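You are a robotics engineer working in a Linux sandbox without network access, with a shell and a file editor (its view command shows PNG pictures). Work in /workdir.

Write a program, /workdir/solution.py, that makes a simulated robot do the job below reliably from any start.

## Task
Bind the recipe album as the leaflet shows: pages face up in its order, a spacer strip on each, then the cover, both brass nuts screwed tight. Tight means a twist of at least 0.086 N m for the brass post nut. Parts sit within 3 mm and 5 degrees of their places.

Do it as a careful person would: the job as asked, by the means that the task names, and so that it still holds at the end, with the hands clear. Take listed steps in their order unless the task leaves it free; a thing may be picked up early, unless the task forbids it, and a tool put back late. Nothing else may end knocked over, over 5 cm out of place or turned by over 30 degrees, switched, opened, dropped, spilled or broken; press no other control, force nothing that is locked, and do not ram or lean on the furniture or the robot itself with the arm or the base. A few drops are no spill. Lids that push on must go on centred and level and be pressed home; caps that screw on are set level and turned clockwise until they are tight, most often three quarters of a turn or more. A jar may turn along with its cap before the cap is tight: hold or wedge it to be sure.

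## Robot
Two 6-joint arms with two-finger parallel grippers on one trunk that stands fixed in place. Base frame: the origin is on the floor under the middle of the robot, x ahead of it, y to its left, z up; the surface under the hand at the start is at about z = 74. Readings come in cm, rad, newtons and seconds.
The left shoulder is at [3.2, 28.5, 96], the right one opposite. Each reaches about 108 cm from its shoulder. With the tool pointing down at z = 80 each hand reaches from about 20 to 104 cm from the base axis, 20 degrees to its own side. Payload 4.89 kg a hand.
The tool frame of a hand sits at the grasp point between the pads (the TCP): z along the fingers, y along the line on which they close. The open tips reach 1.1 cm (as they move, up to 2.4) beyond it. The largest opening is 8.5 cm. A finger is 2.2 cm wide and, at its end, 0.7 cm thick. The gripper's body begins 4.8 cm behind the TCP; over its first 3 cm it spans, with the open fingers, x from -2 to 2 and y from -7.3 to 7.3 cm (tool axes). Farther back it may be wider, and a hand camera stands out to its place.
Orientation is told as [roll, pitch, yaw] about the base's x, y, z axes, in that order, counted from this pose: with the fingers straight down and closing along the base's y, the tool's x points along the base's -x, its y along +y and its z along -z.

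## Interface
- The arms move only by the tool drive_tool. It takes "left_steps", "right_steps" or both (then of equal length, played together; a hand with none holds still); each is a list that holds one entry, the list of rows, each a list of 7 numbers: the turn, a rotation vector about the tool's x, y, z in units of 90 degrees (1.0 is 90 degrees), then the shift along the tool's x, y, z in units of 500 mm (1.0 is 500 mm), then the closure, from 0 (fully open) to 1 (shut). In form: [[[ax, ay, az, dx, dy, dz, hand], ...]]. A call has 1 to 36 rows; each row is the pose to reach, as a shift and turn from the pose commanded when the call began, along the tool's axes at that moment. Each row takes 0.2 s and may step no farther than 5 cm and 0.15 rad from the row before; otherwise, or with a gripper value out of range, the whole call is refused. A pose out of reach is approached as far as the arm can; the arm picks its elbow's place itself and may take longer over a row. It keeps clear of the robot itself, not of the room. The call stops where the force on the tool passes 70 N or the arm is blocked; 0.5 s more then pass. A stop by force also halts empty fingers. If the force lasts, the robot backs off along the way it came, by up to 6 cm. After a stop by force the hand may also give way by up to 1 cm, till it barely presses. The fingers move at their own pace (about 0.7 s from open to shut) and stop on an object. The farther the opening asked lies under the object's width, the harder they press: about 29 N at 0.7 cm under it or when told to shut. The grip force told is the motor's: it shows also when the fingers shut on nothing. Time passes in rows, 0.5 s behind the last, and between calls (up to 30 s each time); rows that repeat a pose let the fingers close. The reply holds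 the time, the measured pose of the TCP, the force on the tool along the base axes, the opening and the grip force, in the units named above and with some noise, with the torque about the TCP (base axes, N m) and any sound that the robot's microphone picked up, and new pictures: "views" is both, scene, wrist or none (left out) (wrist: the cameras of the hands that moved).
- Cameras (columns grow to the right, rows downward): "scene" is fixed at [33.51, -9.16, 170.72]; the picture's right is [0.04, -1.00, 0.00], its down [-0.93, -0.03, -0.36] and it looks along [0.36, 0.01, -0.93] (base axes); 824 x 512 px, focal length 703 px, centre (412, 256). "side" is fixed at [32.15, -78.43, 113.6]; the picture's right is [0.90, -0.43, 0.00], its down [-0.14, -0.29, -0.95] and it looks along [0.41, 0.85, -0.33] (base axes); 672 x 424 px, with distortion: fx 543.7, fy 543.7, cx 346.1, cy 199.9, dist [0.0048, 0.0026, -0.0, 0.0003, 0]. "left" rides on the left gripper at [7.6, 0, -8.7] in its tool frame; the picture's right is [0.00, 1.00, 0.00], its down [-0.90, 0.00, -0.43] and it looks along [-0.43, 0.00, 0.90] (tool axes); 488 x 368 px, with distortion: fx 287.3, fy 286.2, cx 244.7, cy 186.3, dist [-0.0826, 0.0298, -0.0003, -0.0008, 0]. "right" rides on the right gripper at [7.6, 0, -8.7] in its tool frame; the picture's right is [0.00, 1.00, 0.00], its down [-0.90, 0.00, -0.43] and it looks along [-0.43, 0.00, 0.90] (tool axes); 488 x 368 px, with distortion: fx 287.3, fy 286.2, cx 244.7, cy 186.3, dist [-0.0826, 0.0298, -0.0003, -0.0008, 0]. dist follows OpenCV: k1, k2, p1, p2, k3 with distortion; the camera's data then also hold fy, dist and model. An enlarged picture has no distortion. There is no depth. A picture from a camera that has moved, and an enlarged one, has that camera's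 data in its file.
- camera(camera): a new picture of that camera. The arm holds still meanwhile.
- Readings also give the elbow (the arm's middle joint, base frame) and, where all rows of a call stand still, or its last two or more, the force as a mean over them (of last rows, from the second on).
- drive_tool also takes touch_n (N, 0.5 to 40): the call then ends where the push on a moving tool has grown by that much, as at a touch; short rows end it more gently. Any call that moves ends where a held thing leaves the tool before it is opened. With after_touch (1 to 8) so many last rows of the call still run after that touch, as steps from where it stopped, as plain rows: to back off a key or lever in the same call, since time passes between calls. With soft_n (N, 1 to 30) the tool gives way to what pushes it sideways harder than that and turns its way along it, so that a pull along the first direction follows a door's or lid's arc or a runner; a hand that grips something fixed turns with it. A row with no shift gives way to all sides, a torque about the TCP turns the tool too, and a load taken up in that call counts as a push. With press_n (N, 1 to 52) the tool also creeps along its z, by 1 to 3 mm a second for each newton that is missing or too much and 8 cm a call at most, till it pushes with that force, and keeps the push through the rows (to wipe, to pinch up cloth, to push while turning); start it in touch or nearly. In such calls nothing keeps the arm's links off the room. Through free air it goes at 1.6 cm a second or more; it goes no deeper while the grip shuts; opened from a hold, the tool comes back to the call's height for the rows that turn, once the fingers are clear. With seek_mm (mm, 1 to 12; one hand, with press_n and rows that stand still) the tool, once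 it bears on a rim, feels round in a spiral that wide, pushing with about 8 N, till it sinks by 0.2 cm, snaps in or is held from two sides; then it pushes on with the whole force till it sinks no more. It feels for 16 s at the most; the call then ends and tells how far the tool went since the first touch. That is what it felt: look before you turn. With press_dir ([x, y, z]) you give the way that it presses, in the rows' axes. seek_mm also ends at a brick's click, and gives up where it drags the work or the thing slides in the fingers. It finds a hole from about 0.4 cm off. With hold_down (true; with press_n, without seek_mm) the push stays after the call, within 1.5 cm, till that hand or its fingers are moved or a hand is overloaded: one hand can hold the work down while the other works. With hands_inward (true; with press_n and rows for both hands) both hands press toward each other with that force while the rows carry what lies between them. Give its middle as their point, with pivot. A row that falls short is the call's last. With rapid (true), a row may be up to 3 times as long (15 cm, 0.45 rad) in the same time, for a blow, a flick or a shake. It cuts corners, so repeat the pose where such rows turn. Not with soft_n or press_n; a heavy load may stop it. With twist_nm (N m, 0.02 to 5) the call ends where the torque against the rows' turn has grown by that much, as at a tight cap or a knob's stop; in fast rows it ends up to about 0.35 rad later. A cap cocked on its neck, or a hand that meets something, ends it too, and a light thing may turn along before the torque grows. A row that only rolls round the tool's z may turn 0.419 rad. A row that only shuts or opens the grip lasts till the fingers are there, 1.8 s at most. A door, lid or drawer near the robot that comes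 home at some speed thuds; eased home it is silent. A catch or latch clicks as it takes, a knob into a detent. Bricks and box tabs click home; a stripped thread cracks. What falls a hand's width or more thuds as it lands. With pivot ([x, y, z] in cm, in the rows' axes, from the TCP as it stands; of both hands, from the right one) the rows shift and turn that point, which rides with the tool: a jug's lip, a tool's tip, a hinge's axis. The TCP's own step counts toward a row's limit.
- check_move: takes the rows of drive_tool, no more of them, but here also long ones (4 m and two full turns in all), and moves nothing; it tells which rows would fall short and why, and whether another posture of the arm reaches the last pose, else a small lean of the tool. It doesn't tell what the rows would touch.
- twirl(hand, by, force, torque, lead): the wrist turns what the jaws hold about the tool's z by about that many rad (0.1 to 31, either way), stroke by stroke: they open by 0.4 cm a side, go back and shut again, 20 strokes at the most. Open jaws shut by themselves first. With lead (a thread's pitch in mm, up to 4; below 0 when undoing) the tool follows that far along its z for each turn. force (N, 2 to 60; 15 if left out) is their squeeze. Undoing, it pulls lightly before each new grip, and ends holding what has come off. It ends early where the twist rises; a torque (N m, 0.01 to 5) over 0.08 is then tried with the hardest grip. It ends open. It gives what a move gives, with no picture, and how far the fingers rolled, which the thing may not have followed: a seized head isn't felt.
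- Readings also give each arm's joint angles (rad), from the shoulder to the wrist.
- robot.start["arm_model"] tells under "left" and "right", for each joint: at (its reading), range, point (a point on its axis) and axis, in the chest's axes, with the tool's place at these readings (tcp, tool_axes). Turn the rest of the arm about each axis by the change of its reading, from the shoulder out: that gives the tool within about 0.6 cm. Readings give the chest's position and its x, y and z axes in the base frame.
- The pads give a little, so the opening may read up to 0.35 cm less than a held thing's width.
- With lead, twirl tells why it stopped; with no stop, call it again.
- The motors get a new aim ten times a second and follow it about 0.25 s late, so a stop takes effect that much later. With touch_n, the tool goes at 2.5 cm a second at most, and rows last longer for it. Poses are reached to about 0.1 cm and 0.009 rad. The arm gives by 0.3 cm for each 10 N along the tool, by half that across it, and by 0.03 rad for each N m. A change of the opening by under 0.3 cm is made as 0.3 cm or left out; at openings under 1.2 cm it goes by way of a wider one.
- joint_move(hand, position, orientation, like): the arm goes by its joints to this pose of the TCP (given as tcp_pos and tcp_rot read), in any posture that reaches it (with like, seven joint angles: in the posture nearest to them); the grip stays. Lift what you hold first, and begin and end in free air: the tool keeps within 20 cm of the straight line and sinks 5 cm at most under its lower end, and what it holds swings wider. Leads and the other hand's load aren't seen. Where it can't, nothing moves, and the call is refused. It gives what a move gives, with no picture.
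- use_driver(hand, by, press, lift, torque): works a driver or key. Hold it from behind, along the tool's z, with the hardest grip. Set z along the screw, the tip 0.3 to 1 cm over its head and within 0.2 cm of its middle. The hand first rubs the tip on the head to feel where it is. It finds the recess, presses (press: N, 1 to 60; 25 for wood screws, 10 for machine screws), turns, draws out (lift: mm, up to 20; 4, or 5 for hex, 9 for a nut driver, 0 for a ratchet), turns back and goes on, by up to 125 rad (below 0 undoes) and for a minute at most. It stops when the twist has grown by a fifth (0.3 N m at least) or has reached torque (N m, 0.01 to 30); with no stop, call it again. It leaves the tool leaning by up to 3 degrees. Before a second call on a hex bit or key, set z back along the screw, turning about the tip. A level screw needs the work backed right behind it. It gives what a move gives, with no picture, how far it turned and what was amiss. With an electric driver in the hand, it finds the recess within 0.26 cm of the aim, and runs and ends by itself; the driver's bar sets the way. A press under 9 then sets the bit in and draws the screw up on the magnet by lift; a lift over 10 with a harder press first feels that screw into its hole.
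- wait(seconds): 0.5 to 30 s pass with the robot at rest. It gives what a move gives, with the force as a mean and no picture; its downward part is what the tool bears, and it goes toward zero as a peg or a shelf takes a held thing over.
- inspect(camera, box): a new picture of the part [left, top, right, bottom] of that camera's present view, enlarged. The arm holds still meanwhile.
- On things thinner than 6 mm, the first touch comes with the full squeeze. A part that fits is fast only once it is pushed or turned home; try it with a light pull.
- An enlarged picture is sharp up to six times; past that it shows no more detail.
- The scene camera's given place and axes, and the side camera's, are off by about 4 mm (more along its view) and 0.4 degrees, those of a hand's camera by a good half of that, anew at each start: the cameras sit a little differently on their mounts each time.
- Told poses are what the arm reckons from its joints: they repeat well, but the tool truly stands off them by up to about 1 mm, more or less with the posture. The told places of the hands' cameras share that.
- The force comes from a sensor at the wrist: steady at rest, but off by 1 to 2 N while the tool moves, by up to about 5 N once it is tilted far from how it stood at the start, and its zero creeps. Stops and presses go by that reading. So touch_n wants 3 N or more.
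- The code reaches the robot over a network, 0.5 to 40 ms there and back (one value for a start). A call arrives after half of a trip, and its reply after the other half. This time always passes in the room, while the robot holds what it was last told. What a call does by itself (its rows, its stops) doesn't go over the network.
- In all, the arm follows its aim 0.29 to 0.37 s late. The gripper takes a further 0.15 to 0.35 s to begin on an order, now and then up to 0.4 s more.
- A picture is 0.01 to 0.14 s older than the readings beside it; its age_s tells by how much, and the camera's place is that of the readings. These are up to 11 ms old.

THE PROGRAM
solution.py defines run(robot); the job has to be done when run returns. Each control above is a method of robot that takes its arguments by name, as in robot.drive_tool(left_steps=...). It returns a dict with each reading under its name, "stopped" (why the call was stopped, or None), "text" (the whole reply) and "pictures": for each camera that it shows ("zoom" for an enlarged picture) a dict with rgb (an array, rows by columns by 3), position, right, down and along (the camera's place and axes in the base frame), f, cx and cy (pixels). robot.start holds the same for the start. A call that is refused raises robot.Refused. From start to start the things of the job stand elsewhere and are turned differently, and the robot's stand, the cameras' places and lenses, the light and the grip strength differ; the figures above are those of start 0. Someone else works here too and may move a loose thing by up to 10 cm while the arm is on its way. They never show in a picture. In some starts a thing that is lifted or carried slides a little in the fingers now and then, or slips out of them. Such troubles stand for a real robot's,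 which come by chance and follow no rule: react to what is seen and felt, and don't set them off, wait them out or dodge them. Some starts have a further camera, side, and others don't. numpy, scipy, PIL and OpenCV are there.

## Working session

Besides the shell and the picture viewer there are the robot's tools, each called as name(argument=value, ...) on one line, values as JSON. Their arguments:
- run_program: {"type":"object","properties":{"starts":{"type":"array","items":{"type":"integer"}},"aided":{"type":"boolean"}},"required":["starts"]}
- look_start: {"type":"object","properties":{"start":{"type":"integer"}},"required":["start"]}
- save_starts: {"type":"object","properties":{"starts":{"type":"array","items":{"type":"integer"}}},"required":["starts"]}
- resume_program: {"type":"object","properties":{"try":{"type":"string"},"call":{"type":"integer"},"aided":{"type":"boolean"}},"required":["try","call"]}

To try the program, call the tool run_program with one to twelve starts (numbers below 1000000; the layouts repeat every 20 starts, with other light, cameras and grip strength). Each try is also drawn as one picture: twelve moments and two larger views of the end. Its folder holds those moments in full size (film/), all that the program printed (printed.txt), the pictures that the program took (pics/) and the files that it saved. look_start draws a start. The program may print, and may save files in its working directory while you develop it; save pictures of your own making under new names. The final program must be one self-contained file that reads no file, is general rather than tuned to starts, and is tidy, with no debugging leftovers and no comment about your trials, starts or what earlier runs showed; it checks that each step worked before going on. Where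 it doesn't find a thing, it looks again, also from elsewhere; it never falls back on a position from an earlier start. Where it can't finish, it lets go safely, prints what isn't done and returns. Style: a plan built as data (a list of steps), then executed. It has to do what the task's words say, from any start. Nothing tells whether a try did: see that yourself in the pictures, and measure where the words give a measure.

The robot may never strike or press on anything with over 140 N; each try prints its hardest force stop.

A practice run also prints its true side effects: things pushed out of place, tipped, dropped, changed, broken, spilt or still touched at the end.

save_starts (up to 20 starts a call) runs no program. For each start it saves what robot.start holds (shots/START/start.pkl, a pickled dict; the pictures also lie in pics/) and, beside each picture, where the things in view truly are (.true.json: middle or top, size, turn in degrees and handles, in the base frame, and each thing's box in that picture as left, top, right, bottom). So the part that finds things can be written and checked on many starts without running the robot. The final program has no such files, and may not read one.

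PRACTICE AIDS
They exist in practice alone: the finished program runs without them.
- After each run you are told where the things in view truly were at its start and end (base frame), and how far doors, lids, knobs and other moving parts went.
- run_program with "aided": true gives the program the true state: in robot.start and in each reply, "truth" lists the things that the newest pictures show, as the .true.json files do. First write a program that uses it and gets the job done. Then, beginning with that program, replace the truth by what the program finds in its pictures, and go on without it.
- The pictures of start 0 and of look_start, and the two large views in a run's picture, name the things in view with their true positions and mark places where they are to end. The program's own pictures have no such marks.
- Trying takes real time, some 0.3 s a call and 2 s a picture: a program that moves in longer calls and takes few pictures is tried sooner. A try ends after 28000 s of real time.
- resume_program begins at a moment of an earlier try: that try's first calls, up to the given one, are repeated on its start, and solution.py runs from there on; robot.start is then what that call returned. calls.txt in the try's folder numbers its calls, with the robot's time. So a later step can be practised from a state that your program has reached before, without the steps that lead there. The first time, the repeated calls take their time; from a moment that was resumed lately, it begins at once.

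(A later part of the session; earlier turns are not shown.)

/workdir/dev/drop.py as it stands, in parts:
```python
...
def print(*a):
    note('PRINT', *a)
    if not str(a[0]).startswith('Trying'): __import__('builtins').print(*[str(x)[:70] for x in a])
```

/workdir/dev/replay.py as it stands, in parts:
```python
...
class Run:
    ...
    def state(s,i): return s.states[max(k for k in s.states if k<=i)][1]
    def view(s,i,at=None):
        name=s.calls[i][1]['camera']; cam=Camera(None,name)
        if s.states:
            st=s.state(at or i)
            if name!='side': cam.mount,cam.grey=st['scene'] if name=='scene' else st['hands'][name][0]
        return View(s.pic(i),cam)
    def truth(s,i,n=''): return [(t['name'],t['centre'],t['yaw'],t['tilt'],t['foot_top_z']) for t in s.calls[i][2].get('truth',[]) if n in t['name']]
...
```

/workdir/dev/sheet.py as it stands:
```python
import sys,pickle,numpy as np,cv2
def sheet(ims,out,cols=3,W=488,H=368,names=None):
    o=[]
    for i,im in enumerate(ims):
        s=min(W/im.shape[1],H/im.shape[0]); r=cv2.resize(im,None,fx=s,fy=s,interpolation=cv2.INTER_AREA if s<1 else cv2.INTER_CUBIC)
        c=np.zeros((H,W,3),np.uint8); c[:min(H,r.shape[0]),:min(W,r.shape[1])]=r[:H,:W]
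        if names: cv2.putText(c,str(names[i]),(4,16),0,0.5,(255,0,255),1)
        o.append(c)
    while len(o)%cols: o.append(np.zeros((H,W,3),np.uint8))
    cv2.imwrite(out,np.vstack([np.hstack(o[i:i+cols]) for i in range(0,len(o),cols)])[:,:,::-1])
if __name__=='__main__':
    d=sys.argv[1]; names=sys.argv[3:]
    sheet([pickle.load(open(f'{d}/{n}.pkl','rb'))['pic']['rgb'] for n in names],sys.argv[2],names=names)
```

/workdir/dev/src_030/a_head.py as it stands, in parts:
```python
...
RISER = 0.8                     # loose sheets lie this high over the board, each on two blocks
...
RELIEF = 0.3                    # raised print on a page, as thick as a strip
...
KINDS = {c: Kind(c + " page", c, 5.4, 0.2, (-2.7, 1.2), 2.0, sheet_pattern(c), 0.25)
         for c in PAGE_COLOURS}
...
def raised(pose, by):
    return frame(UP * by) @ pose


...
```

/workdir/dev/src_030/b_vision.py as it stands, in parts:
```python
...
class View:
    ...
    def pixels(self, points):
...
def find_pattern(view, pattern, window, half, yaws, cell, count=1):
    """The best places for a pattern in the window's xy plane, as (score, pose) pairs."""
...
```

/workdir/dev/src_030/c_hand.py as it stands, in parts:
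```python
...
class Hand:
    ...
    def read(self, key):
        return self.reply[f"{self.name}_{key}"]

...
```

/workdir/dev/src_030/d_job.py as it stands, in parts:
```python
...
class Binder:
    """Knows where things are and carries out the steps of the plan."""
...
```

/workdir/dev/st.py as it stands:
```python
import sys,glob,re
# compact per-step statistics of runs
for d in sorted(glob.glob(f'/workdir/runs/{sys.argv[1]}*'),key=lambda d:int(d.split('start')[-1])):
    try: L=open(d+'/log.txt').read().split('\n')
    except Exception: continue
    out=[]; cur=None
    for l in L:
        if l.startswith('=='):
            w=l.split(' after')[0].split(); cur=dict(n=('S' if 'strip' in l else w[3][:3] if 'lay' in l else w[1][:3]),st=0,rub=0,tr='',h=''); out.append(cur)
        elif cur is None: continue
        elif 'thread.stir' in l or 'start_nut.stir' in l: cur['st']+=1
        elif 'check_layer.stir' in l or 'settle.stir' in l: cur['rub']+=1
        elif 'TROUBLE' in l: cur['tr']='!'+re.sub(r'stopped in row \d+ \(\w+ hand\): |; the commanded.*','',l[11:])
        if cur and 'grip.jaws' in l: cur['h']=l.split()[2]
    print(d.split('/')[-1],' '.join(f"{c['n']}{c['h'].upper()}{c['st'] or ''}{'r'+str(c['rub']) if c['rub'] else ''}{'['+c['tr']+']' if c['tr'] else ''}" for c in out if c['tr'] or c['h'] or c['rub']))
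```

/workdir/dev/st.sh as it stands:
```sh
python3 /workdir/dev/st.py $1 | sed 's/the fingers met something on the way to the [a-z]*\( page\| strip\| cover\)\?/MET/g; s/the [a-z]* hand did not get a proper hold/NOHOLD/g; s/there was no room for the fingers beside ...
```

```bash
cd /workdir; grep -E "==|TROUBLE|DROPPED|locate_sheet|feel_height y" runs/030_start92/log.txt | sed -n '/lay the teal/,$p' | cut -c1-200; ls runs/030_start92/pics | grep scene | tr '\n' ' '; sed -n '/== lay a strip on the red page after call 181/,/after call 223/p' runs/030_start54/log.txt | sed 's/ T\[[^]]*\]//' | cut -c1-200
```

```text
== lay the teal page after call 410 clock 594.9 real 705
    > locate_sheet [63.49 24.1  76.02] r[ 0.3 -0.2 -0.1]
DROPPED at row 3 of 7
!! TROUBLE DROP
== lay the teal page after call 432 clock 623.7 real 738
    > locate_sheet [69.8  10.15 76.64] r[  0.3 -30.6  -0.1]
    > locate_sheet [63.7  23.86 76.03] r[ 0.3 -0.3 -0.1]
== seat the teal page after call 480 clock 690.1 real 836
    > feel_height y -3.2 felt 1.15 expected 1.20
    > feel_height y 3.2 felt 1.16 expected 1.20
== lay a strip on the teal page after call 486 clock 702.0 real 857
    > locate_sheet [ 65.83 -21.95  76.19] r[-0.2 -0.2 -0.3]
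DROPPED at row 2 of 4
!! TROUBLE DROP
== lay a strip on the teal page after call 510 clock 732.2 real 896
    > locate_sheet [ 61.37 -21.97  76.12] r[ 0.2 -0.4 -0.2]
!! TROUBLE the spacer strip did not go over the posts
== lay a strip on the teal page after call 545 clock 788.5 real 1112
    > locate_sheet [ 61.48 -21.9   76.15] r[ 0.1 -0.5 -0.5]
!! TROUBLE the spacer strip did not go over the posts
== lay a strip on the teal page after call 580 clock 844.3 real 1280
    > locate_sheet [ 61.74 -22.08  76.18] r[-0.2 -0.4 -0.5]
== seat the strip on the teal page after call 621 clock 904.5 real 1473
    > feel_height y -3.2 felt 2.85 expected 1.50
    > feel_height y 3.2 felt 2.74 expected 1.50
    > feel_height y -3.2 felt 2.74 expected 1.50
    > feel_height y 3.2 felt 2.69 expected 1.50
    > feel_height y -3.2 felt 2.73 expected 1.50
    > feel_height y 3.2 felt 2.69 expected 1.50
!! TROUBLE the spacer strip does not go down
== seat the strip on the teal page after call 645 clock 956.3 real 1673
    > feel_height y -3.2 felt 2.69 expected 1.50
    > feel_height y 3.2 felt 2.69 expected 1.50
    > feel_height y -3.2 felt 1.44 expected 1.50
    > feel_height y 3.2 felt 1.42 expected 1.50
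== lay the pink page after call 659 clock 983.9 real 1768
    > locate_sheet [73.18 24.01 76.05] r[ 0.3 -0.2 -0.1]
!! TROUBLE the move was stopped in row 5 (left hand): the held thing left the tool
== lay the pink page after call 679 clock 1010.3 real 1797
    > locate_sheet [74.46 23.95 75.99] r[0.2 0.3 1.3]
!! TROUBLE the pink page has slipped
DROPPED at row 4 of 12
000_scene.json 000_scene.png 004_scene.json 004_scene.png 005_scene.json 005_scene.png 030_scene.json 030_scene.png 055_scene.json 055_scene.png 060_scene.json 060_scene.png 086_scene.json 086_scene.png 102_scene.json 102_scene.png 118_scene.json 118_scene.png 133_scene.json 133_scene.png 191_scene.json 191_scene.png 214_scene.json 214_scene.png 273_scene.json 273_scene.png 296_scene.json 296_scene.png 352_scene.json 352_scene.png 377_scene.json 377_scene.png 390_scene.json 390_scene.png 453_scene.json 453_scene.png 475_scene.json 475_scene.png 531_scene.json 531_scene.png 555_scene.json 555_scene.png 591_scene.json 591_scene.png 627_scene.json 627_scene.png 708_scene.json 708_scene.png 728_scene.json 728_scene.png == lay a strip on the red page after call 181 clock 271.2 real 274
  #182 272.2 l rise.move p[71.05, 0.82, 83.49] r[0.0, -0.012, -1.572] F[0.0, 0.0, -0.8] op 1.33 
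  #183 275.9 l park.move p[44.98, 46.06, 97.85] r[-0.002, -0.005, -1.573] F[-0.2, 0.3, -0.7] op 8.52 
  #184 camera scene overview
    > overview [67.94  0.94 75.03] r[0. 0. 0.]
  #185 279.9 l examine_sheet.move p[64.26, 0.6, 84.27] r[0.0, -0.004, -1.573] F[-0.3, 0.1, -0.4] op 8.52 
  #186 camera left examine_sheet
  #187 281.2 l examine_sheet.move p[71.24, 0.74, 84.19] r[-0.002, -0.004, -1.573] F[-0.7, 0.0, -0.4] op 8.52 
  #188 camera left examine_sheet
    > fit_sheet spacer strip zs1.0 [70.99  3.59 77.17] r[-0.7  0.2  0.1] guess [71.04  2.64 76.13] r[0. 0. 0.] share 0.68
    > fit_sheet spacer strip zs1.0 [70.99  0.83 77.24] r[-1.7  0.2 -0.1] guess [71.04  0.84 77.63] r[0. 0. 0.] share 0.81
    > locate_sheet [70.99  0.83 77.24] r[-1.7  0.2 -0.1]
  #189 283.0 l approach.jaws p[71.25, 0.71, 84.2] r[0.0, -0.004, -1.573] F[-0.5, 0.2, -0.4] op 2.44 
  #190 284.1 l approach.move p[71.05, 0.92, 84.2] r[-0.007, -0.031, -1.572] F[0.0, -0.3, -0.7] op 2.44 
  #191 285.3 l approach.move p[70.95, 0.91, 80.58] r[-0.007, -0.031, -1.572] F[-0.2, -0.2, 0.0] op 2.44 
  #192 287.1 l approach.feel p[70.99, 0.91, 79.45] r[-0.007, -0.029, -1.572] F[-0.9, 0.1, 0.9] op 2.44 STOP stopped in row 6 (left hand): the force on the tool changed by as much as was asked; the com
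  #193 288.1 l approach.move p[70.99, 0.91, 79.44] r[-0.007, -0.029, -1.571] F[-0.5, 0.2, 2.3] op 2.44 
  #194 289.6 l grip.jaws p[70.97, 0.87, 79.59] r[-0.007, -0.029, -1.571] F[-1.2, 0.3, 6.4] op 0.48 
!! TROUBLE the left hand did not get a proper hold
PRINT Trying to lay a strip on the red page: the left hand did not get a proper hold.
  #195 291.2 l release.jaws p[70.96, 0.88, 79.62] r[-0.009, -0.029, -1.571] F[-0.1, 0.3, -0.3] op 1.4 
== lay a strip on the red page after call 195 clock 291.2 real 296
  #196 292.5 l rise.move p[70.94, 0.88, 83.16] r[-0.009, -0.029, -1.571] F[-0.3, 0.0, -0.3] op 1.4 
  #197 296.1 l park.move p[44.99, 46.01, 97.95] r[-0.004, -0.007, -1.571] F[-0.2, 0.0, -1.0] op 8.52 
  #198 camera scene overview
    > overview [67.94  0.94 75.03] r[0. 0. 0.]
  #199 300.2 l examine_sheet.move p[64.23, 0.64, 84.1] r[-0.002, 0.002, -1.573] F[-0.6, 0.3, -0.5] op 8.52 
  #200 camera left examine_sheet
  #201 301.4 l examine_sheet.move p[71.28, 0.64, 84.04] r[-0.002, 0.002, -1.573] F[-0.9, -0.2, -0.1] op 8.48 
  #202 camera left examine_sheet
    > fit_sheet spacer strip zs1.0 [70.88  0.83 77.3 ] r[-1.3  0.4  0.6] guess [70.84  1.24 76.13] r[0. 0. 0.] share 0.73
    > fit_sheet spacer strip zs1.0 [70.88  0.83 77.31] r[-1.3  0.3  0.6] guess [70.84  0.84 77.63] r[0. 0. 0.] share 0.74
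    > fit_sheet spacer strip zs1.0 [71.05  2.59 80.09] r[ 5.  -0.2  0.1] guess [71.04  2.64 79.63] r[0. 0. 0.] share 0.27
    > fit_sheet spacer strip zs1.0 [70.88  0.83 77.31] r[-1.3  0.4  0.6] guess [70.84  1.03 76.05] r[-11.5   0.    0. ] share 0.70
    > fit_sheet spacer strip zs1.0 [70.88  1.06 76.1 ] r[14.4 -0.   0.8] guess [70.84  1.42 76.29] r[11.5  0.   0. ] share 0.48
    > fit_sheet spacer strip zs1.0 [70.85  0.83 77.24] r[ -1.4 -21.8   0.9] guess [70.69  1.24 75.9 ] r[  0.  -22.9   0. ] share 0.68
    > fit_sheet spacer strip zs1.0 [70.89  3.5  77.04] r[-0.  22.4  0.7] guess [70.87  2.84 76.29] r[ 0.3 22.9  1.5] share 0.56
    > fit_sheet spacer strip zs1.0 [70.88  0.84 77.31] r[-1.3  0.4  0.6] guess [70.84  1.82 77.39] r[-11.5   0.    0. ] share 0.74
    > fit_sheet spacer strip zs1.0 [71.03  1.47 79.87] r[-23.2   0.1   2. ] guess [70.84  1.62 79.43] r[-11.5   0.    0. ] share 0.44
    > fit_sheet spacer strip zs1.0 [70.89  0.84 77.26] r[-0.5  0.1  0.7] guess [70.84  1.03 77.71] r[11.5  0.   0. ] share 0.70
    > fit_sheet spacer strip zs1.0 [70.85  1.   79.89] r[14.3 -0.2  1. ] guess [71.04  1.23 79.75] r[11.5  0.   0. ] share 0.37
    > fit_sheet spacer strip zs1.0 [70.85  0.83 77.26] r[ -1.5 -21.9   0.9] guess [70.87  0.84 77.47] r[  0.  -22.9   0. ] share 0.72
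    > fit_sheet spacer strip zs1.0 [70.93  1.17 79.71] r[ 11.6 -23.1  -2.7] guess [70.87  2.44 79.47] r[  0.  -22.9   0. ] share 0.37
    > fit_sheet spacer strip zs1.0 [70.82  3.63 77.14] r[ -0.8 -21.3   0.8] guess [70.83  2.4  75.57] r[-12.2 -22.4   2.1] share 0.51
    > fit_sheet spacer strip zs1.0 [70.87  1.07 76.24] r[ 15.1 -22.1  -2. ] guess [70.83  1.23 76.08] r[ 12.2 -22.4  -2.1] share 0.50
    > fit_sheet spacer strip zs1.0 [70.93  0.87 77.49] r[-0.3 22.6  0.6] guess [70.87  0.84 77.79] r[ 0.  22.9  0. ] share 0.59
    > fit_sheet spacer strip zs1.0 [70.96  3.   79.75] r[-1.6 23.4  0.3] guess [70.87  2.64 79.79] r[ 0.  22.9  0. ] share 0.41
    > fit_sheet spacer strip zs1.0 [70.92  0.82 77.19] r[-1.7 22.3  0.4] guess [70.84  1.03 76.21] r[-11.9  22.5  -0.7] share 0.60
    > fit_sheet spacer strip zs1.0 [70.94  1.05 76.03] r[14.3 22.1  3.7] guess [70.95  1.62 76.47] r[12.5 22.2  3.6] share 0.48
    > fit_sheet spacer strip zs1.0 [70.85  0.84 77.26] r[ -1.6 -21.2   0.9] guess [70.78  1.82 77.18] r[-12.5 -22.2   3.6] share 0.73
    > fit_sheet spacer strip zs1.0 [70.85  2.46 78.13] r[ -9.8 -22.1   3.1] guess [70.89  3.19 78.92] r[-12.5 -22.2   3.6] share 0.39
    > fit_sheet spacer strip zs1.0 [70.82  3.57 77.32] r[  1.1 -21.6   0.5] guess [70.92  2.4  77.88] r[ 12.2 -22.4  -2.1] share 0.54
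    > fit_sheet spacer strip zs1.0 [70.82  1.01 79.96] r[ 14.7 -22.6  -2. ] guess [70.84  1.03 79.55] r[ 12.2 -22.4  -2.1] share 0.40
    > fit_sheet spacer strip zs1.0 [70.93  0.87 77.49] r[-0.4 22.2  0.6] guess [70.95  2.01 77.45] r[-12.2  22.4  -2.1] share 0.60
    > fit_sheet spacer strip zs1.0 [70.95  1.05 78.47] r[-12.4  22.4  -1.3] guess [70.92  2.4  79.38] r[-12.2  22.4  -2.1] share 0.47
    > fit_sheet spacer strip zs1.0 [70.89  3.39 77.24] r[ 2.3 22.   1.1] guess [70.87  2.99 78.3 ] r[12.5 22.2  3.6] share 0.49
    > fit_sheet spacer strip zs1.0 [70.99  0.92 79.21] r[ 9.9 22.6  1.8] guess [70.92  1.23 79.9 ] r[12.2 22.4  2.1] share 0.40
    > locate_sheet [70.88  0.84 77.31] r[-1.3  0.4  0.6]
  #203 305.6 l approach.jaws p[71.27, 0.64, 84.06] r[-0.002, 0.002, -1.573] F[-0.9, 0.1, -0.3] op 2.41 
  #204 306.6 l approach.move p[70.89, -1.46, 84.06] r[-0.01, -0.019, -1.56] F[-0.6, 0.1, -0.6] op 2.41 
  #205 307.9 l approach.move p[70.92, -1.48, 80.69] r[-0.01, -0.019, -1.56] F[-0.6, -0.4, -0.2] op 2.41 
  #206 309.7 l approach.feel p[70.92, -1.47, 79.45] r[-0.012, -0.019, -1.56] F[-0.4, 0.0, 0.9] op 2.41 STOP stopped in row 6 (left hand): the force on the tool changed by as much as was asked; the com
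  #207 310.8 l approach.move p[70.92, -1.47, 79.44] r[-0.012, -0.019, -1.56] F[-0.6, -0.2, 2.3] op 2.41 
  #208 312.2 l grip.jaws p[70.95, -1.49, 79.62] r[-0.01, -0.019, -1.56] F[-0.6, -0.1, 6.4] op 0.29 
!! TROUBLE the left hand did not get a proper hold
PRINT Trying to lay a strip on the red page: the left hand did not get a proper hold.
  #209 314.3 l release.jaws p[70.92, -1.48, 79.64] r[-0.012, -0.019, -1.56] F[-0.5, -0.3, -0.5] op 1.23 
== lay a strip on the red page after call 209 clock 314.3 real 327
  #210 315.5 l rise.move p[70.91, -1.48, 83.11] r[-0.012, -0.019, -1.56] F[-0.1, -0.5, -0.3] op 1.23 
  #211 319.4 l park.move p[45.07, 45.97, 98.23] r[-0.003, 0.002, -1.569] F[-0.4, 0.5, -0.3] op 8.52 
  #212 camera scene overview
    > overview [67.94  0.94 75.03] r[0. 0. 0.]
  #213 323.4 l examine_sheet.move p[63.91, 0.62, 83.97] r[-0.003, 0.004, -1.569] F[-0.7, 0.1, -0.4] op 8.52 
  #214 camera left examine_sheet
  #215 324.7 l examine_sheet.move p[70.9, 0.64, 83.99] r[-0.003, 0.002, -1.569] F[-0.8, -0.1, -0.1] op 8.52 
  #216 camera left examine_sheet
    > fit_sheet spacer strip zs1.0 [70.86  0.85 77.18] r[-0.6  0.2  0.3] guess [70.94  1.24 76.13] r[0. 0. 0.] share 0.70
    > fit_sheet spacer strip zs1.0 [70.86  0.85 77.27] r[-2.   0.4  0.2] guess [70.94  0.84 77.63] r[0. 0. 0.] share 0.77
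    > fit_sheet spacer strip zs1.0 [70.96  2.34 79.96] r[ 6.  -0.1  0. ] guess [70.94  2.64 79.63] r[0. 0. 0.] share 0.30
    > fit_sheet spacer strip zs1.0 [70.86  0.85 77.28] r[-2.   0.4  0.2] guess [70.94  1.03 76.05] r[-11.5   0.    0. ] share 0.77
    > fit_sheet spacer strip zs1.0 [70.86  0.85 77.18] r[-0.6  0.2  0.4] guess [70.74  1.03 76.21] r[11.5  0.   0. ] share 0.70
    > fit_sheet spacer strip zs1.0 [70.83  0.84 77.11] r[ -1.1 -21.9   0.6] guess [70.76  1.44 76.05] r[  0.  -22.9   0. ] share 0.64
    > fit_sheet spacer strip zs1.0 [70.9   0.82 77.05] r[ 2.3 22.3  0.8] guess [70.76  1.44 76.21] r[ 0.  22.9  0. ] share 0.60
    > fit_sheet spacer strip zs1.0 [70.86  0.85 77.27] r[-2.   0.4  0.2] guess [70.94  1.82 77.39] r[-11.5   0.    0. ] share 0.77
    > fit_sheet spacer strip zs1.0 [70.82  1.2  78.95] r[-17.3  -0.1  -0.2] guess [70.94  1.82 79.39] r[-11.5   0.    0. ] share 0.48
    > fit_sheet spacer strip zs1.0 [70.86  0.85 77.18] r[-0.6  0.2  0.3] guess [70.94  1.03 77.71] r[11.5  0.   0. ] share 0.70
    > fit_sheet spacer strip zs1.0 [70.76  1.01 79.86] r[14.2 -0.3  1.1] guess [70.94  1.42 79.79] r[11.5  0.   0. ] share 0.37
    > fit_sheet spacer strip zs1.0 [70.83  0.84 77.22] r[ -2.2 -22.1   0.7] guess [70.76  0.84 77.55] r[  0.  -22.9   0. ] share 0.68
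    > fit_sheet spacer strip zs1.0 [70.87  1.39 79.78] r[ 10.8 -23.1  -2.5] guess [70.94  2.64 79.63] r[  0.  -22.9   0. ] share 0.37
    > fit_sheet spacer strip zs1.0 [70.83  0.84 77.22] r[ -2.3 -21.5   0.7] guess [70.79  1.03 75.98] r[-12.5 -22.2   3.6] share 0.68
    > fit_sheet spacer strip zs1.0 [70.83  0.84 77.11] r[ -1.  -21.5   0.5] guess [70.89  1.23 76.24] r[ 12.2 -22.4  -2.1] share 0.63
    > fit_sheet spacer strip zs1.0 [70.9   0.83 77.42] r[-0.5 22.6  0.3] guess [70.94  0.84 77.63] r[ 0.  22.9  0. ] share 0.65
    > fit_sheet spacer strip zs1.0 [70.89  2.94 79.67] r[-1.5 23.6 -0. ] guess [70.94  2.64 79.63] r[ 0.  22.9  0. ] share 0.41
    > fit_sheet spacer strip zs1.0 [70.9   0.83 77.12] r[-2.3 22.1 -0.1] guess [70.91  1.03 76.06] r[-12.2  22.4  -2.1] share 0.61
    > fit_sheet spacer strip zs1.0 [70.94  1.02 75.96] r[14.1 21.9  3.6] guess [70.82  1.42 76.35] r[12.2 22.4  2.1] share 0.52
    > fit_sheet spacer strip zs1.0 [70.83  0.84 77.22] r[ -2.3 -21.6   0.7] guess [70.85  1.82 77.33] r[-12.2 -22.4   2.1] share 0.69
    > fit_sheet spacer strip zs1.0 [70.79  1.17 78.9 ] r[-16.5 -22.3   3.1] guess [70.85  1.82 79.33] r[-12.5 -22.2   3.6] share 0.48
    > fit_sheet spacer strip zs1.0 [70.83  0.84 77.12] r[ -1.  -21.5   0.6] guess [70.88  1.42 77.78] r[ 12.2 -22.4  -2.1] share 0.66
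    > fit_sheet spacer strip zs1.0 [70.74  1.01 79.93] r[ 14.6 -22.6  -1.9] guess [70.89  1.23 79.74] r[ 12.2 -22.4  -2.1] share 0.44
    > fit_sheet spacer strip zs1.0 [70.9   0.83 77.41] r[-0.4 22.1  0.3] guess [70.85  1.82 77.41] r[-12.2  22.4  -2.1] share 0.64
    > fit_sheet spacer strip zs1.0 [70.91  1.14 78.97] r[-15.7  22.5  -2.4] guess [70.85  1.82 79.41] r[-12.2  22.4  -2.1] share 0.48
    > fit_sheet spacer strip zs1.0 [70.9   0.82 77.03] r[ 2.5 21.9  0.8] guess [70.82  1.42 77.85] r[12.2 22.4  2.1] share 0.58
    > fit_sheet spacer strip zs1.0 [70.92  0.92 79.16] r[ 9.6 22.5  1.8] guess [70.8   1.23 79.82] r[12.5 22.2  3.6] share 0.42
    > locate_sheet [70.86  0.85 77.27] r[-2.   0.4  0.2]
  #217 328.8 l approach.jaws p[70.89, 0.64, 83.98] r[-0.002, 0.002, -1.569] F[-0.7, -0.2, -0.3] op 2.44 
  #218 329.8 l approach.move p[70.89, 3.36, 84.03] r[-0.01, -0.03, -1.569] F[-0.8, -0.6, -0.3] op 2.44 
  #219 331.0 l approach.move p[70.86, 3.4, 80.53] r[-0.01, -0.03, -1.569] F[-0.5, 0.1, 0.1] op 2.44 
  #220 332.8 l approach.feel p[70.85, 3.38, 79.44] r[-0.012, -0.028, -1.569] F[-0.2, -0.1, 1.3] op 2.44 STOP stopped in row 6 (left hand): the force on the tool changed by as much as was asked; the co
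  #221 333.9 l approach.move p[70.85, 3.38, 79.43] r[-0.012, -0.028, -1.569] F[-0.2, -0.3, 2.9] op 2.44 
  #222 335.1 l grip.jaws p[70.93, 3.41, 79.56] r[-0.007, -0.028, -1.569] F[0.9, 0.2, 5.6] op 0.4 
!! TROUBLE the left hand did not get a proper hold
PRINT Trying to lay a strip on the red page: the left hand did not get a proper hold.
  #223 336.8 l release.jaws p[70.91, 3.41, 79.57] r[-0.007, -0.026, -1.569] F[-0.5, 0.0, -0.4] op 1.33 
== lay a strip on the red page after call 223 clock 336.8 real 356
```

```bash
cd /workdir; dev/st.sh 030 | cut -c1-1500; cat dev/t11.py; cat dev/replay.py
```

```text
030_start54 redL* redL[!LOST] redL3 sear1 SL* SL[!NOHOLD] SL[!NOHOLD] SL[!NOHOLD] SL[!NOHOLD] SL[!NOHOLD] SL[!NOHOLD] SL[!NOHOLD] S[!SLID] S[!SLID]
030_start65 redL* redL4 sear1 SL* SL3 yelR* yelR1 SL* SL1 teaL* teaL1 SR* SR1 pinL* pinL2 SR* SR1 covR* covR1 scrR* scrR scrL* scrL
030_start86 redL* redL1 SL* SL1 yelR* yelR[!LOST] yelR1 SL* SL2 teaL* teaL1 SR* SR1 pinL* pinL[!NOHOLD] pinL2 SR* SR1 covR* covR1 scrL* scrR[!LOST] scrR scrR* scrL
030_start92 redL* redL[!NOHOLD] redL[!NOHOLD] redL[!NOHOLD] redL1 SL* SL2 yelR* yelR2 SL* SL[!NOHOLD] SL4 teaL* teaL2 SR* SR4[!the spacer strip did not go over the posts] SR4[!the spacer strip did not go over the posts] SR6 Sr6[!the spacer strip does not go down] Sr2 pinL[!LOST] pinL[!the pink page has slipped]
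030_start95 redL* redL1 sear1 SL* SL2 Sr1 yelR* yelR1 SL* SL1 teaL* teaL1 SR* SR1 pinL* pinL1 SR* SR1 covR* covR1 scrL* scrR scrL* scrL
030_start97 redL* redL1 SL* SL1 Sr1 yelR* yelR[!NOHOLD] yelR[!NOHOLD] yelR1 SL* SL1 teaL* teaL4 SR* SL[!NOHOLD] SL2 pinL* pinL2 SR* SL1 covR[!LOST] covR* covR1 scrR* scrR scrR* scrL
030_start98 redL* redL1 sear1 SR* SR1 yelR* yelR1 SR* SR[!NOHOLD] SR[!NOHOLD] SR[!NOHOLD] SR[!NOHOLD] SR[!NOHOLD] SR[!NOHOLD] SR[!NOHOLD] SR[!NOHOLD] SR[!NOHOLD]
030_start102 redL* redL2 sear1 SR* SR1 Sr1 yelR* yelR3 SR* SR2 teaL* teaL2 SR* SR3 pinL* pinL2 SR* SR1 covR* covR1 scrR* scrR scrL* scrR
# overview scores of fallen sheets against false finds
exec(open('dev/replay.py').read())
import re,os
from multiprocessing import Pool
if len(sys.argv)>2: exec(sys.argv[2])
def one(d):
    out=[]; R=Run(os.path.basename(d)); L=open(R.dir+'/log.txt').read().split('\n'); step=''
    for l in L:
        if l.startswith('=='): step=l
        if 'camera scene' in l and step.startswith('== lay a strip'):
            i=int(re.search(r'#(\d+)',l)[1]); st=R.state(i)['b']; v=R.view(i); kind=KINDS['strip']
            b=Binder.__new__(Binder); vars(b).update(st); tb=R.truth(i,'spacer'); alb=(st['board']@st['cradle'])[:3,3]
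            T=[np.array(t[1]) for t in tb if np.linalg.norm((np.array(t[1])-alb-(2,0,0))[:1])>0.6 or t[1][2]>alb[2]+st["stack"]]
            H=[alb[:2]+(x,y) for x in (-8.5,-13) for y in (0,-23)]
            A=[t for t in T if min(np.linalg.norm(t[:2]-h) for h in H)>1.2]
            if not T: continue
            f=find_pattern(v,kind.pattern,raised(b.board,RISER+RELIEF),(14.4,31),np.radians(np.arange(-90,90,3)),0.3,8)
            f=[(s,p) for s,p in f if not b.on_leaflet(v,p)]
            near=lambda p,t: np.all(np.abs(carried(inverse(p),t))[:2]<(2,4))
            true,k=min((max([s for s,p in f if near(p,t)]+[0]),k) for k,t in enumerate(T)); A=[T[k]]
            F=[(s,p) for s,p in f if not any(near(p,t) for t in T)]
            out.append((round(float(true),2),round(float(max([s for s,p in F if b.on_board(p[:3,3])]+[0])),2),round(float(max([s for s,p in F if not b.on_board(p[:3,3])]+[0])),2),d[7:].replace('_start','.'),i,(A[0]-alb).round(1).tolist()))
    return out
if __name__=='__main__':
    res=sorted(sum(Pool(2).map(one,sorted(glob.glob(f'runs/{sys.argv[1]}_*'))),[]))
    print(len(res)); [print(r) for r in res[:9]]; print('false on board',sorted(r[1] for r in res)[-8:],'off',sorted(r[2] for r in res)[-8:])
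import sys,pickle,glob,json,time; sys.path.insert(0,'dev')
exec(open('dev/clean.py').read())
from sheet import sheet
np.set_printoptions(precision=2,suppress=True,linewidth=160)
class Run:
    def __init__(s,name):
        s.dir=glob.glob(f'runs/{name}*')[0] if not glob.glob(f'runs/{name}') else f'runs/{name}'
        d=pickle.load(open(s.dir+'/rec.pkl','rb')); s.calls,s.states=d['calls'],d['states']
        s.files=[f for f in sorted(glob.glob(s.dir+'/pics/*.png'),key=lambda f:int(f.split('/')[-1].split('_')[0])) if not f.split('/')[-1].startswith('000')]
        s.idx={}; k=0
        for i,(n,kw,r) in enumerate(s.calls):
            if n in('camera','inspect') and not isinstance(r,str): s.idx[i]=k; k+=1
    def pic(s,i):
        (c,p),=s.calls[i][2]['pictures'].items(); p=dict(p); p['rgb']=cv2.imread(s.files[s.idx[i]])[:,:,::-1].copy()
        assert int(p['rgb'].astype(np.int64).sum())==p['key']; return p
    def state(s,i): return s.states[max(k for k in s.states if k<=i)][1]
    def view(s,i,at=None):
        name=s.calls[i][1]['camera']; cam=Camera(None,name)
        if s.states:
            st=s.state(at or i)
            if name!='side': cam.mount,cam.grey=st['scene'] if name=='scene' else st['hands'][name][0]
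        return View(s.pic(i),cam)
    def truth(s,i,n=''): return [(t['name'],t['centre'],t['yaw'],t['tilt'],t['foot_top_z']) for t in s.calls[i][2].get('truth',[]) if n in t['name']]
def draw(v,kind,pose,k=2,span=0.16):
    im=cv2.resize(v.rgb.astype(np.uint8),None,fx=k,fy=k,interpolation=cv2.INTER_CUBIC)
    if pose is None: return im
    pts,out=sheet_outline(kind,pose,v.eye); off,cl=sheet_edges(v,kind,pose,pts,out,span)
    for p,c in zip(v.pixels(carried(pose,pts+off[:,None]*out)),cl): cv2.circle(im,tuple(((p+.5)*k-.5).round().astype(int).tolist()),2,(0,255,0) if c else (255,0,255),-1)
    for y in (-5,5):
        for p in v.pixels(carried(pose,rings([(0.3,0)],16)+(kind.holes,y,0))): cv2.circle(im,tuple(((p+.5)*k-.5).round().astype(int).tolist()),0,(0,255,255),-1)
    return im
```

```bash
cd /workdir; cat dev/sheet.py; cat > dev/t12.py <<'E'
exec(open('dev/replay.py').read())
ims=[]
for name,calls in (('030_start54',[184,188,201]),('030_start98',[312,316,329]),('030_start92',[513,548])):
    R=Run(name)
    for i in calls:
        v=R.view(i); print(name,i,R.calls[i][1],[t[1:] for t in R.truth(i,'spacer') if t[1][2]>76.5])
        im=v.rgb.astype(np.uint8)
        if R.calls[i][1]['camera']=='scene':
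            c=v.pixels(R.state(i)['b']['album'][:3,3]).astype(int); im=cv2.resize(im[c[1]-61:c[1]+61,c[0]-81:c[0]+81],(488,368),interpolation=cv2.INTER_CUBIC)
            st=R.state(i)['b']; b=Binder.__new__(Binder); vars(b).update(st)
            f=find_pattern(v,KINDS['strip'].pattern,raised(b.board,RISER+RELIEF),(14.4,31),np.radians(np.arange(-90,90,3)),0.3,5)
            print([(round(s,2),p[:2,3].round(1).tolist()) for s,p in f])
        ims.append(im)
ims.append(ims[-1]*0)
cv2.imwrite('dev/a1.png',np.vstack([np.hstack(ims[i:i+3]) for i in (0,3,6)])[:,:,::-1])
E
python3 dev/t12.py
```

```text
import sys,pickle,numpy as np,cv2
def sheet(ims,out,cols=3,W=488,H=368,names=None):
    o=[]
    for i,im in enumerate(ims):
        s=min(W/im.shape[1],H/im.shape[0]); r=cv2.resize(im,None,fx=s,fy=s,interpolation=cv2.INTER_AREA if s<1 else cv2.INTER_CUBIC)
        c=np.zeros((H,W,3),np.uint8); c[:min(H,r.shape[0]),:min(W,r.shape[1])]=r[:H,:W]
        if names: cv2.putText(c,str(names[i]),(4,16),0,0.5,(255,0,255),1)
        o.append(c)
    while len(o)%cols: o.append(np.zeros((H,W,3),np.uint8))
    cv2.imwrite(out,np.vstack([np.hstack(o[i:i+cols]) for i in range(0,len(o),cols)])[:,:,::-1])
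if __name__=='__main__':
    d=sys.argv[1]; names=sys.argv[3:]
    sheet([pickle.load(open(f'{d}/{n}.pkl','rb'))['pic']['rgb'] for n in names],sys.argv[2],names=names)
030_start54 184 {'camera': 'scene'} [([71.1, 0.9, 77.0], -90.0, 1, [76.7, 77.3])]
[(np.float64(0.83), [55.9, 0.8]), (np.float64(0.83), [55.9, -22.0]), (np.float64(0.82), [60.4, -22.0]), (np.float64(0.64), [71.2, 0.5]), (np.float64(0.23), [58.3, -21.1])]
030_start54 188 {'camera': 'left'} [([71.1, 0.9, 77.0], -90.0, 1, [76.7, 77.3])]Traceback (most recent call last):
  File "/workdir/dev/t12.py", line 6, in <module>
    v=R.view(i); print(name,i,R.calls[i][1],[t[1:] for t in R.truth(i,'spacer') if t[1][2]>76.5])
  File "<string>", line 18, in view
KeyError: 'camera'
```

View /workdir/dev/a1.png

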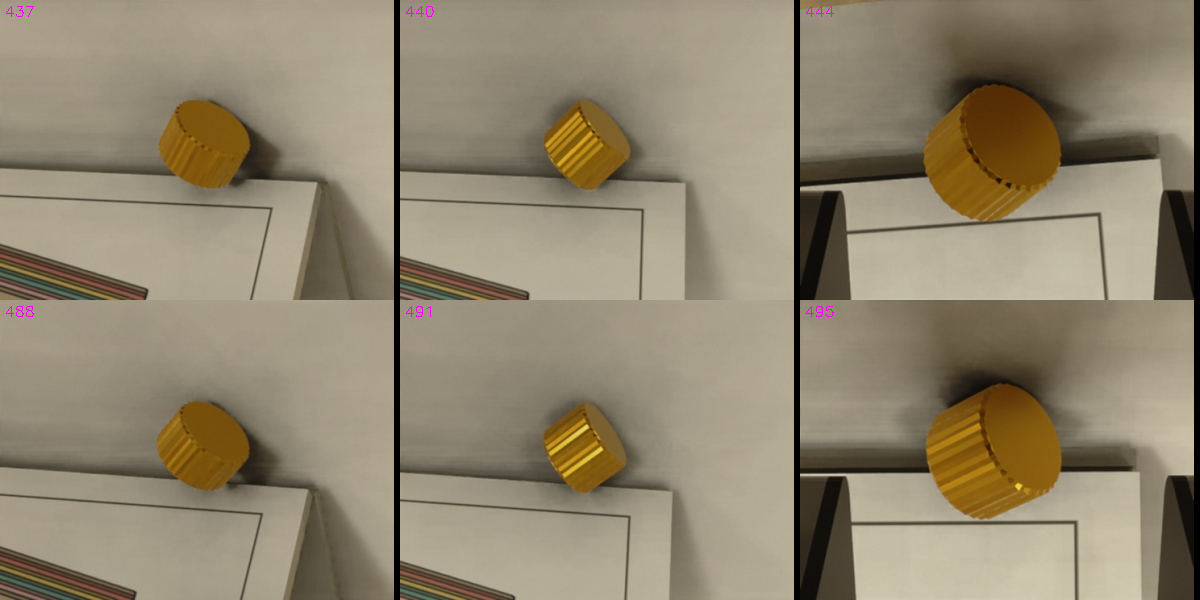

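```bash
cd /workdir; sed -i 's/\[184,188,201\]/[184,188,202]/' dev/t12.py; python3 dev/t12.py
```

```text
030_start54 184 {'camera': 'scene'} [([71.1, 0.9, 77.0], -90.0, 1, [76.7, 77.3])]
[(np.float64(0.83), [55.9, 0.8]), (np.float64(0.83), [55.9, -22.0]), (np.float64(0.82), [60.4, -22.0]), (np.float64(0.64), [71.2, 0.5]), (np.float64(0.23), [58.3, -21.1])]
030_start54 188 {'camera': 'left'} [([71.1, 0.9, 77.0], -90.0, 1, [76.7, 77.3])]
030_start54 202 {'camera': 'left'} [([71.0, 0.9, 77.0], -89.0, 1, [76.7, 77.3])]
030_start98 312 {'camera': 'scene'} [([76.1, -4.0, 76.9], -90.0, 0, [76.7, 77.0]), ([75.1, -4.8, 77.7], -90.0, 24, [77.2, 78.1])]
[(np.float64(0.7), [66.0, -27.1]), (np.float64(0.69), [61.5, -27.1]), (np.float64(0.4), [75.9, -4.9]), (np.float64(0.2), [63.6, -25.6]), (np.float64(0.19), [63.9, -28.3])]
030_start98 316 {'camera': 'right'} [([76.1, -4.0, 76.9], -90.0, 0, [76.7, 77.0]), ([75.1, -4.8, 77.7], -90.0, 24, [77.2, 78.1])]
030_start98 329 {'camera': 'right'} [([76.2, -4.0, 76.9], -90.0, 0, [76.7, 77.0]), ([75.1, -4.7, 77.7], -90.0, 22, [77.2, 78.1])]
030_start92 513 {'camera': 'scene'} [([76.3, 1.0, 76.9], -90.0, 0, [76.7, 77.0]), ([76.3, 0.9, 77.4], -90.0, 0, [77.2, 77.5]), ([75.6, 0.5, 78.4], -90.0, 90, [77.7, 79.1])]
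[(np.float64(0.72), [61.3, -21.8]), (np.float64(0.18), [76.6, 0.1]), (np.float64(0.15), [60.4, -13.4]), (np.float64(0.15), [61.9, -13.4]), (np.float64(0.15), [59.8, -22.4])]
030_start92 548 {'camera': 'scene'} [([76.3, 0.9, 76.9], -90.0, 0, [76.7, 77.0]), ([76.3, 0.9, 77.4], -90.0, 0, [77.2, 77.6]), ([75.5, 0.4, 78.4], -90.0, 90, [77.7, 79.1])]
[(np.float64(0.76), [61.3, -21.8]), (np.float64(0.19), [76.6, 0.1]), (np.float64(0.16), [62.2, -13.4]), (np.float64(0.16), [60.7, -13.4]), (np.float64(0.15), [59.8, -22.4])]
```

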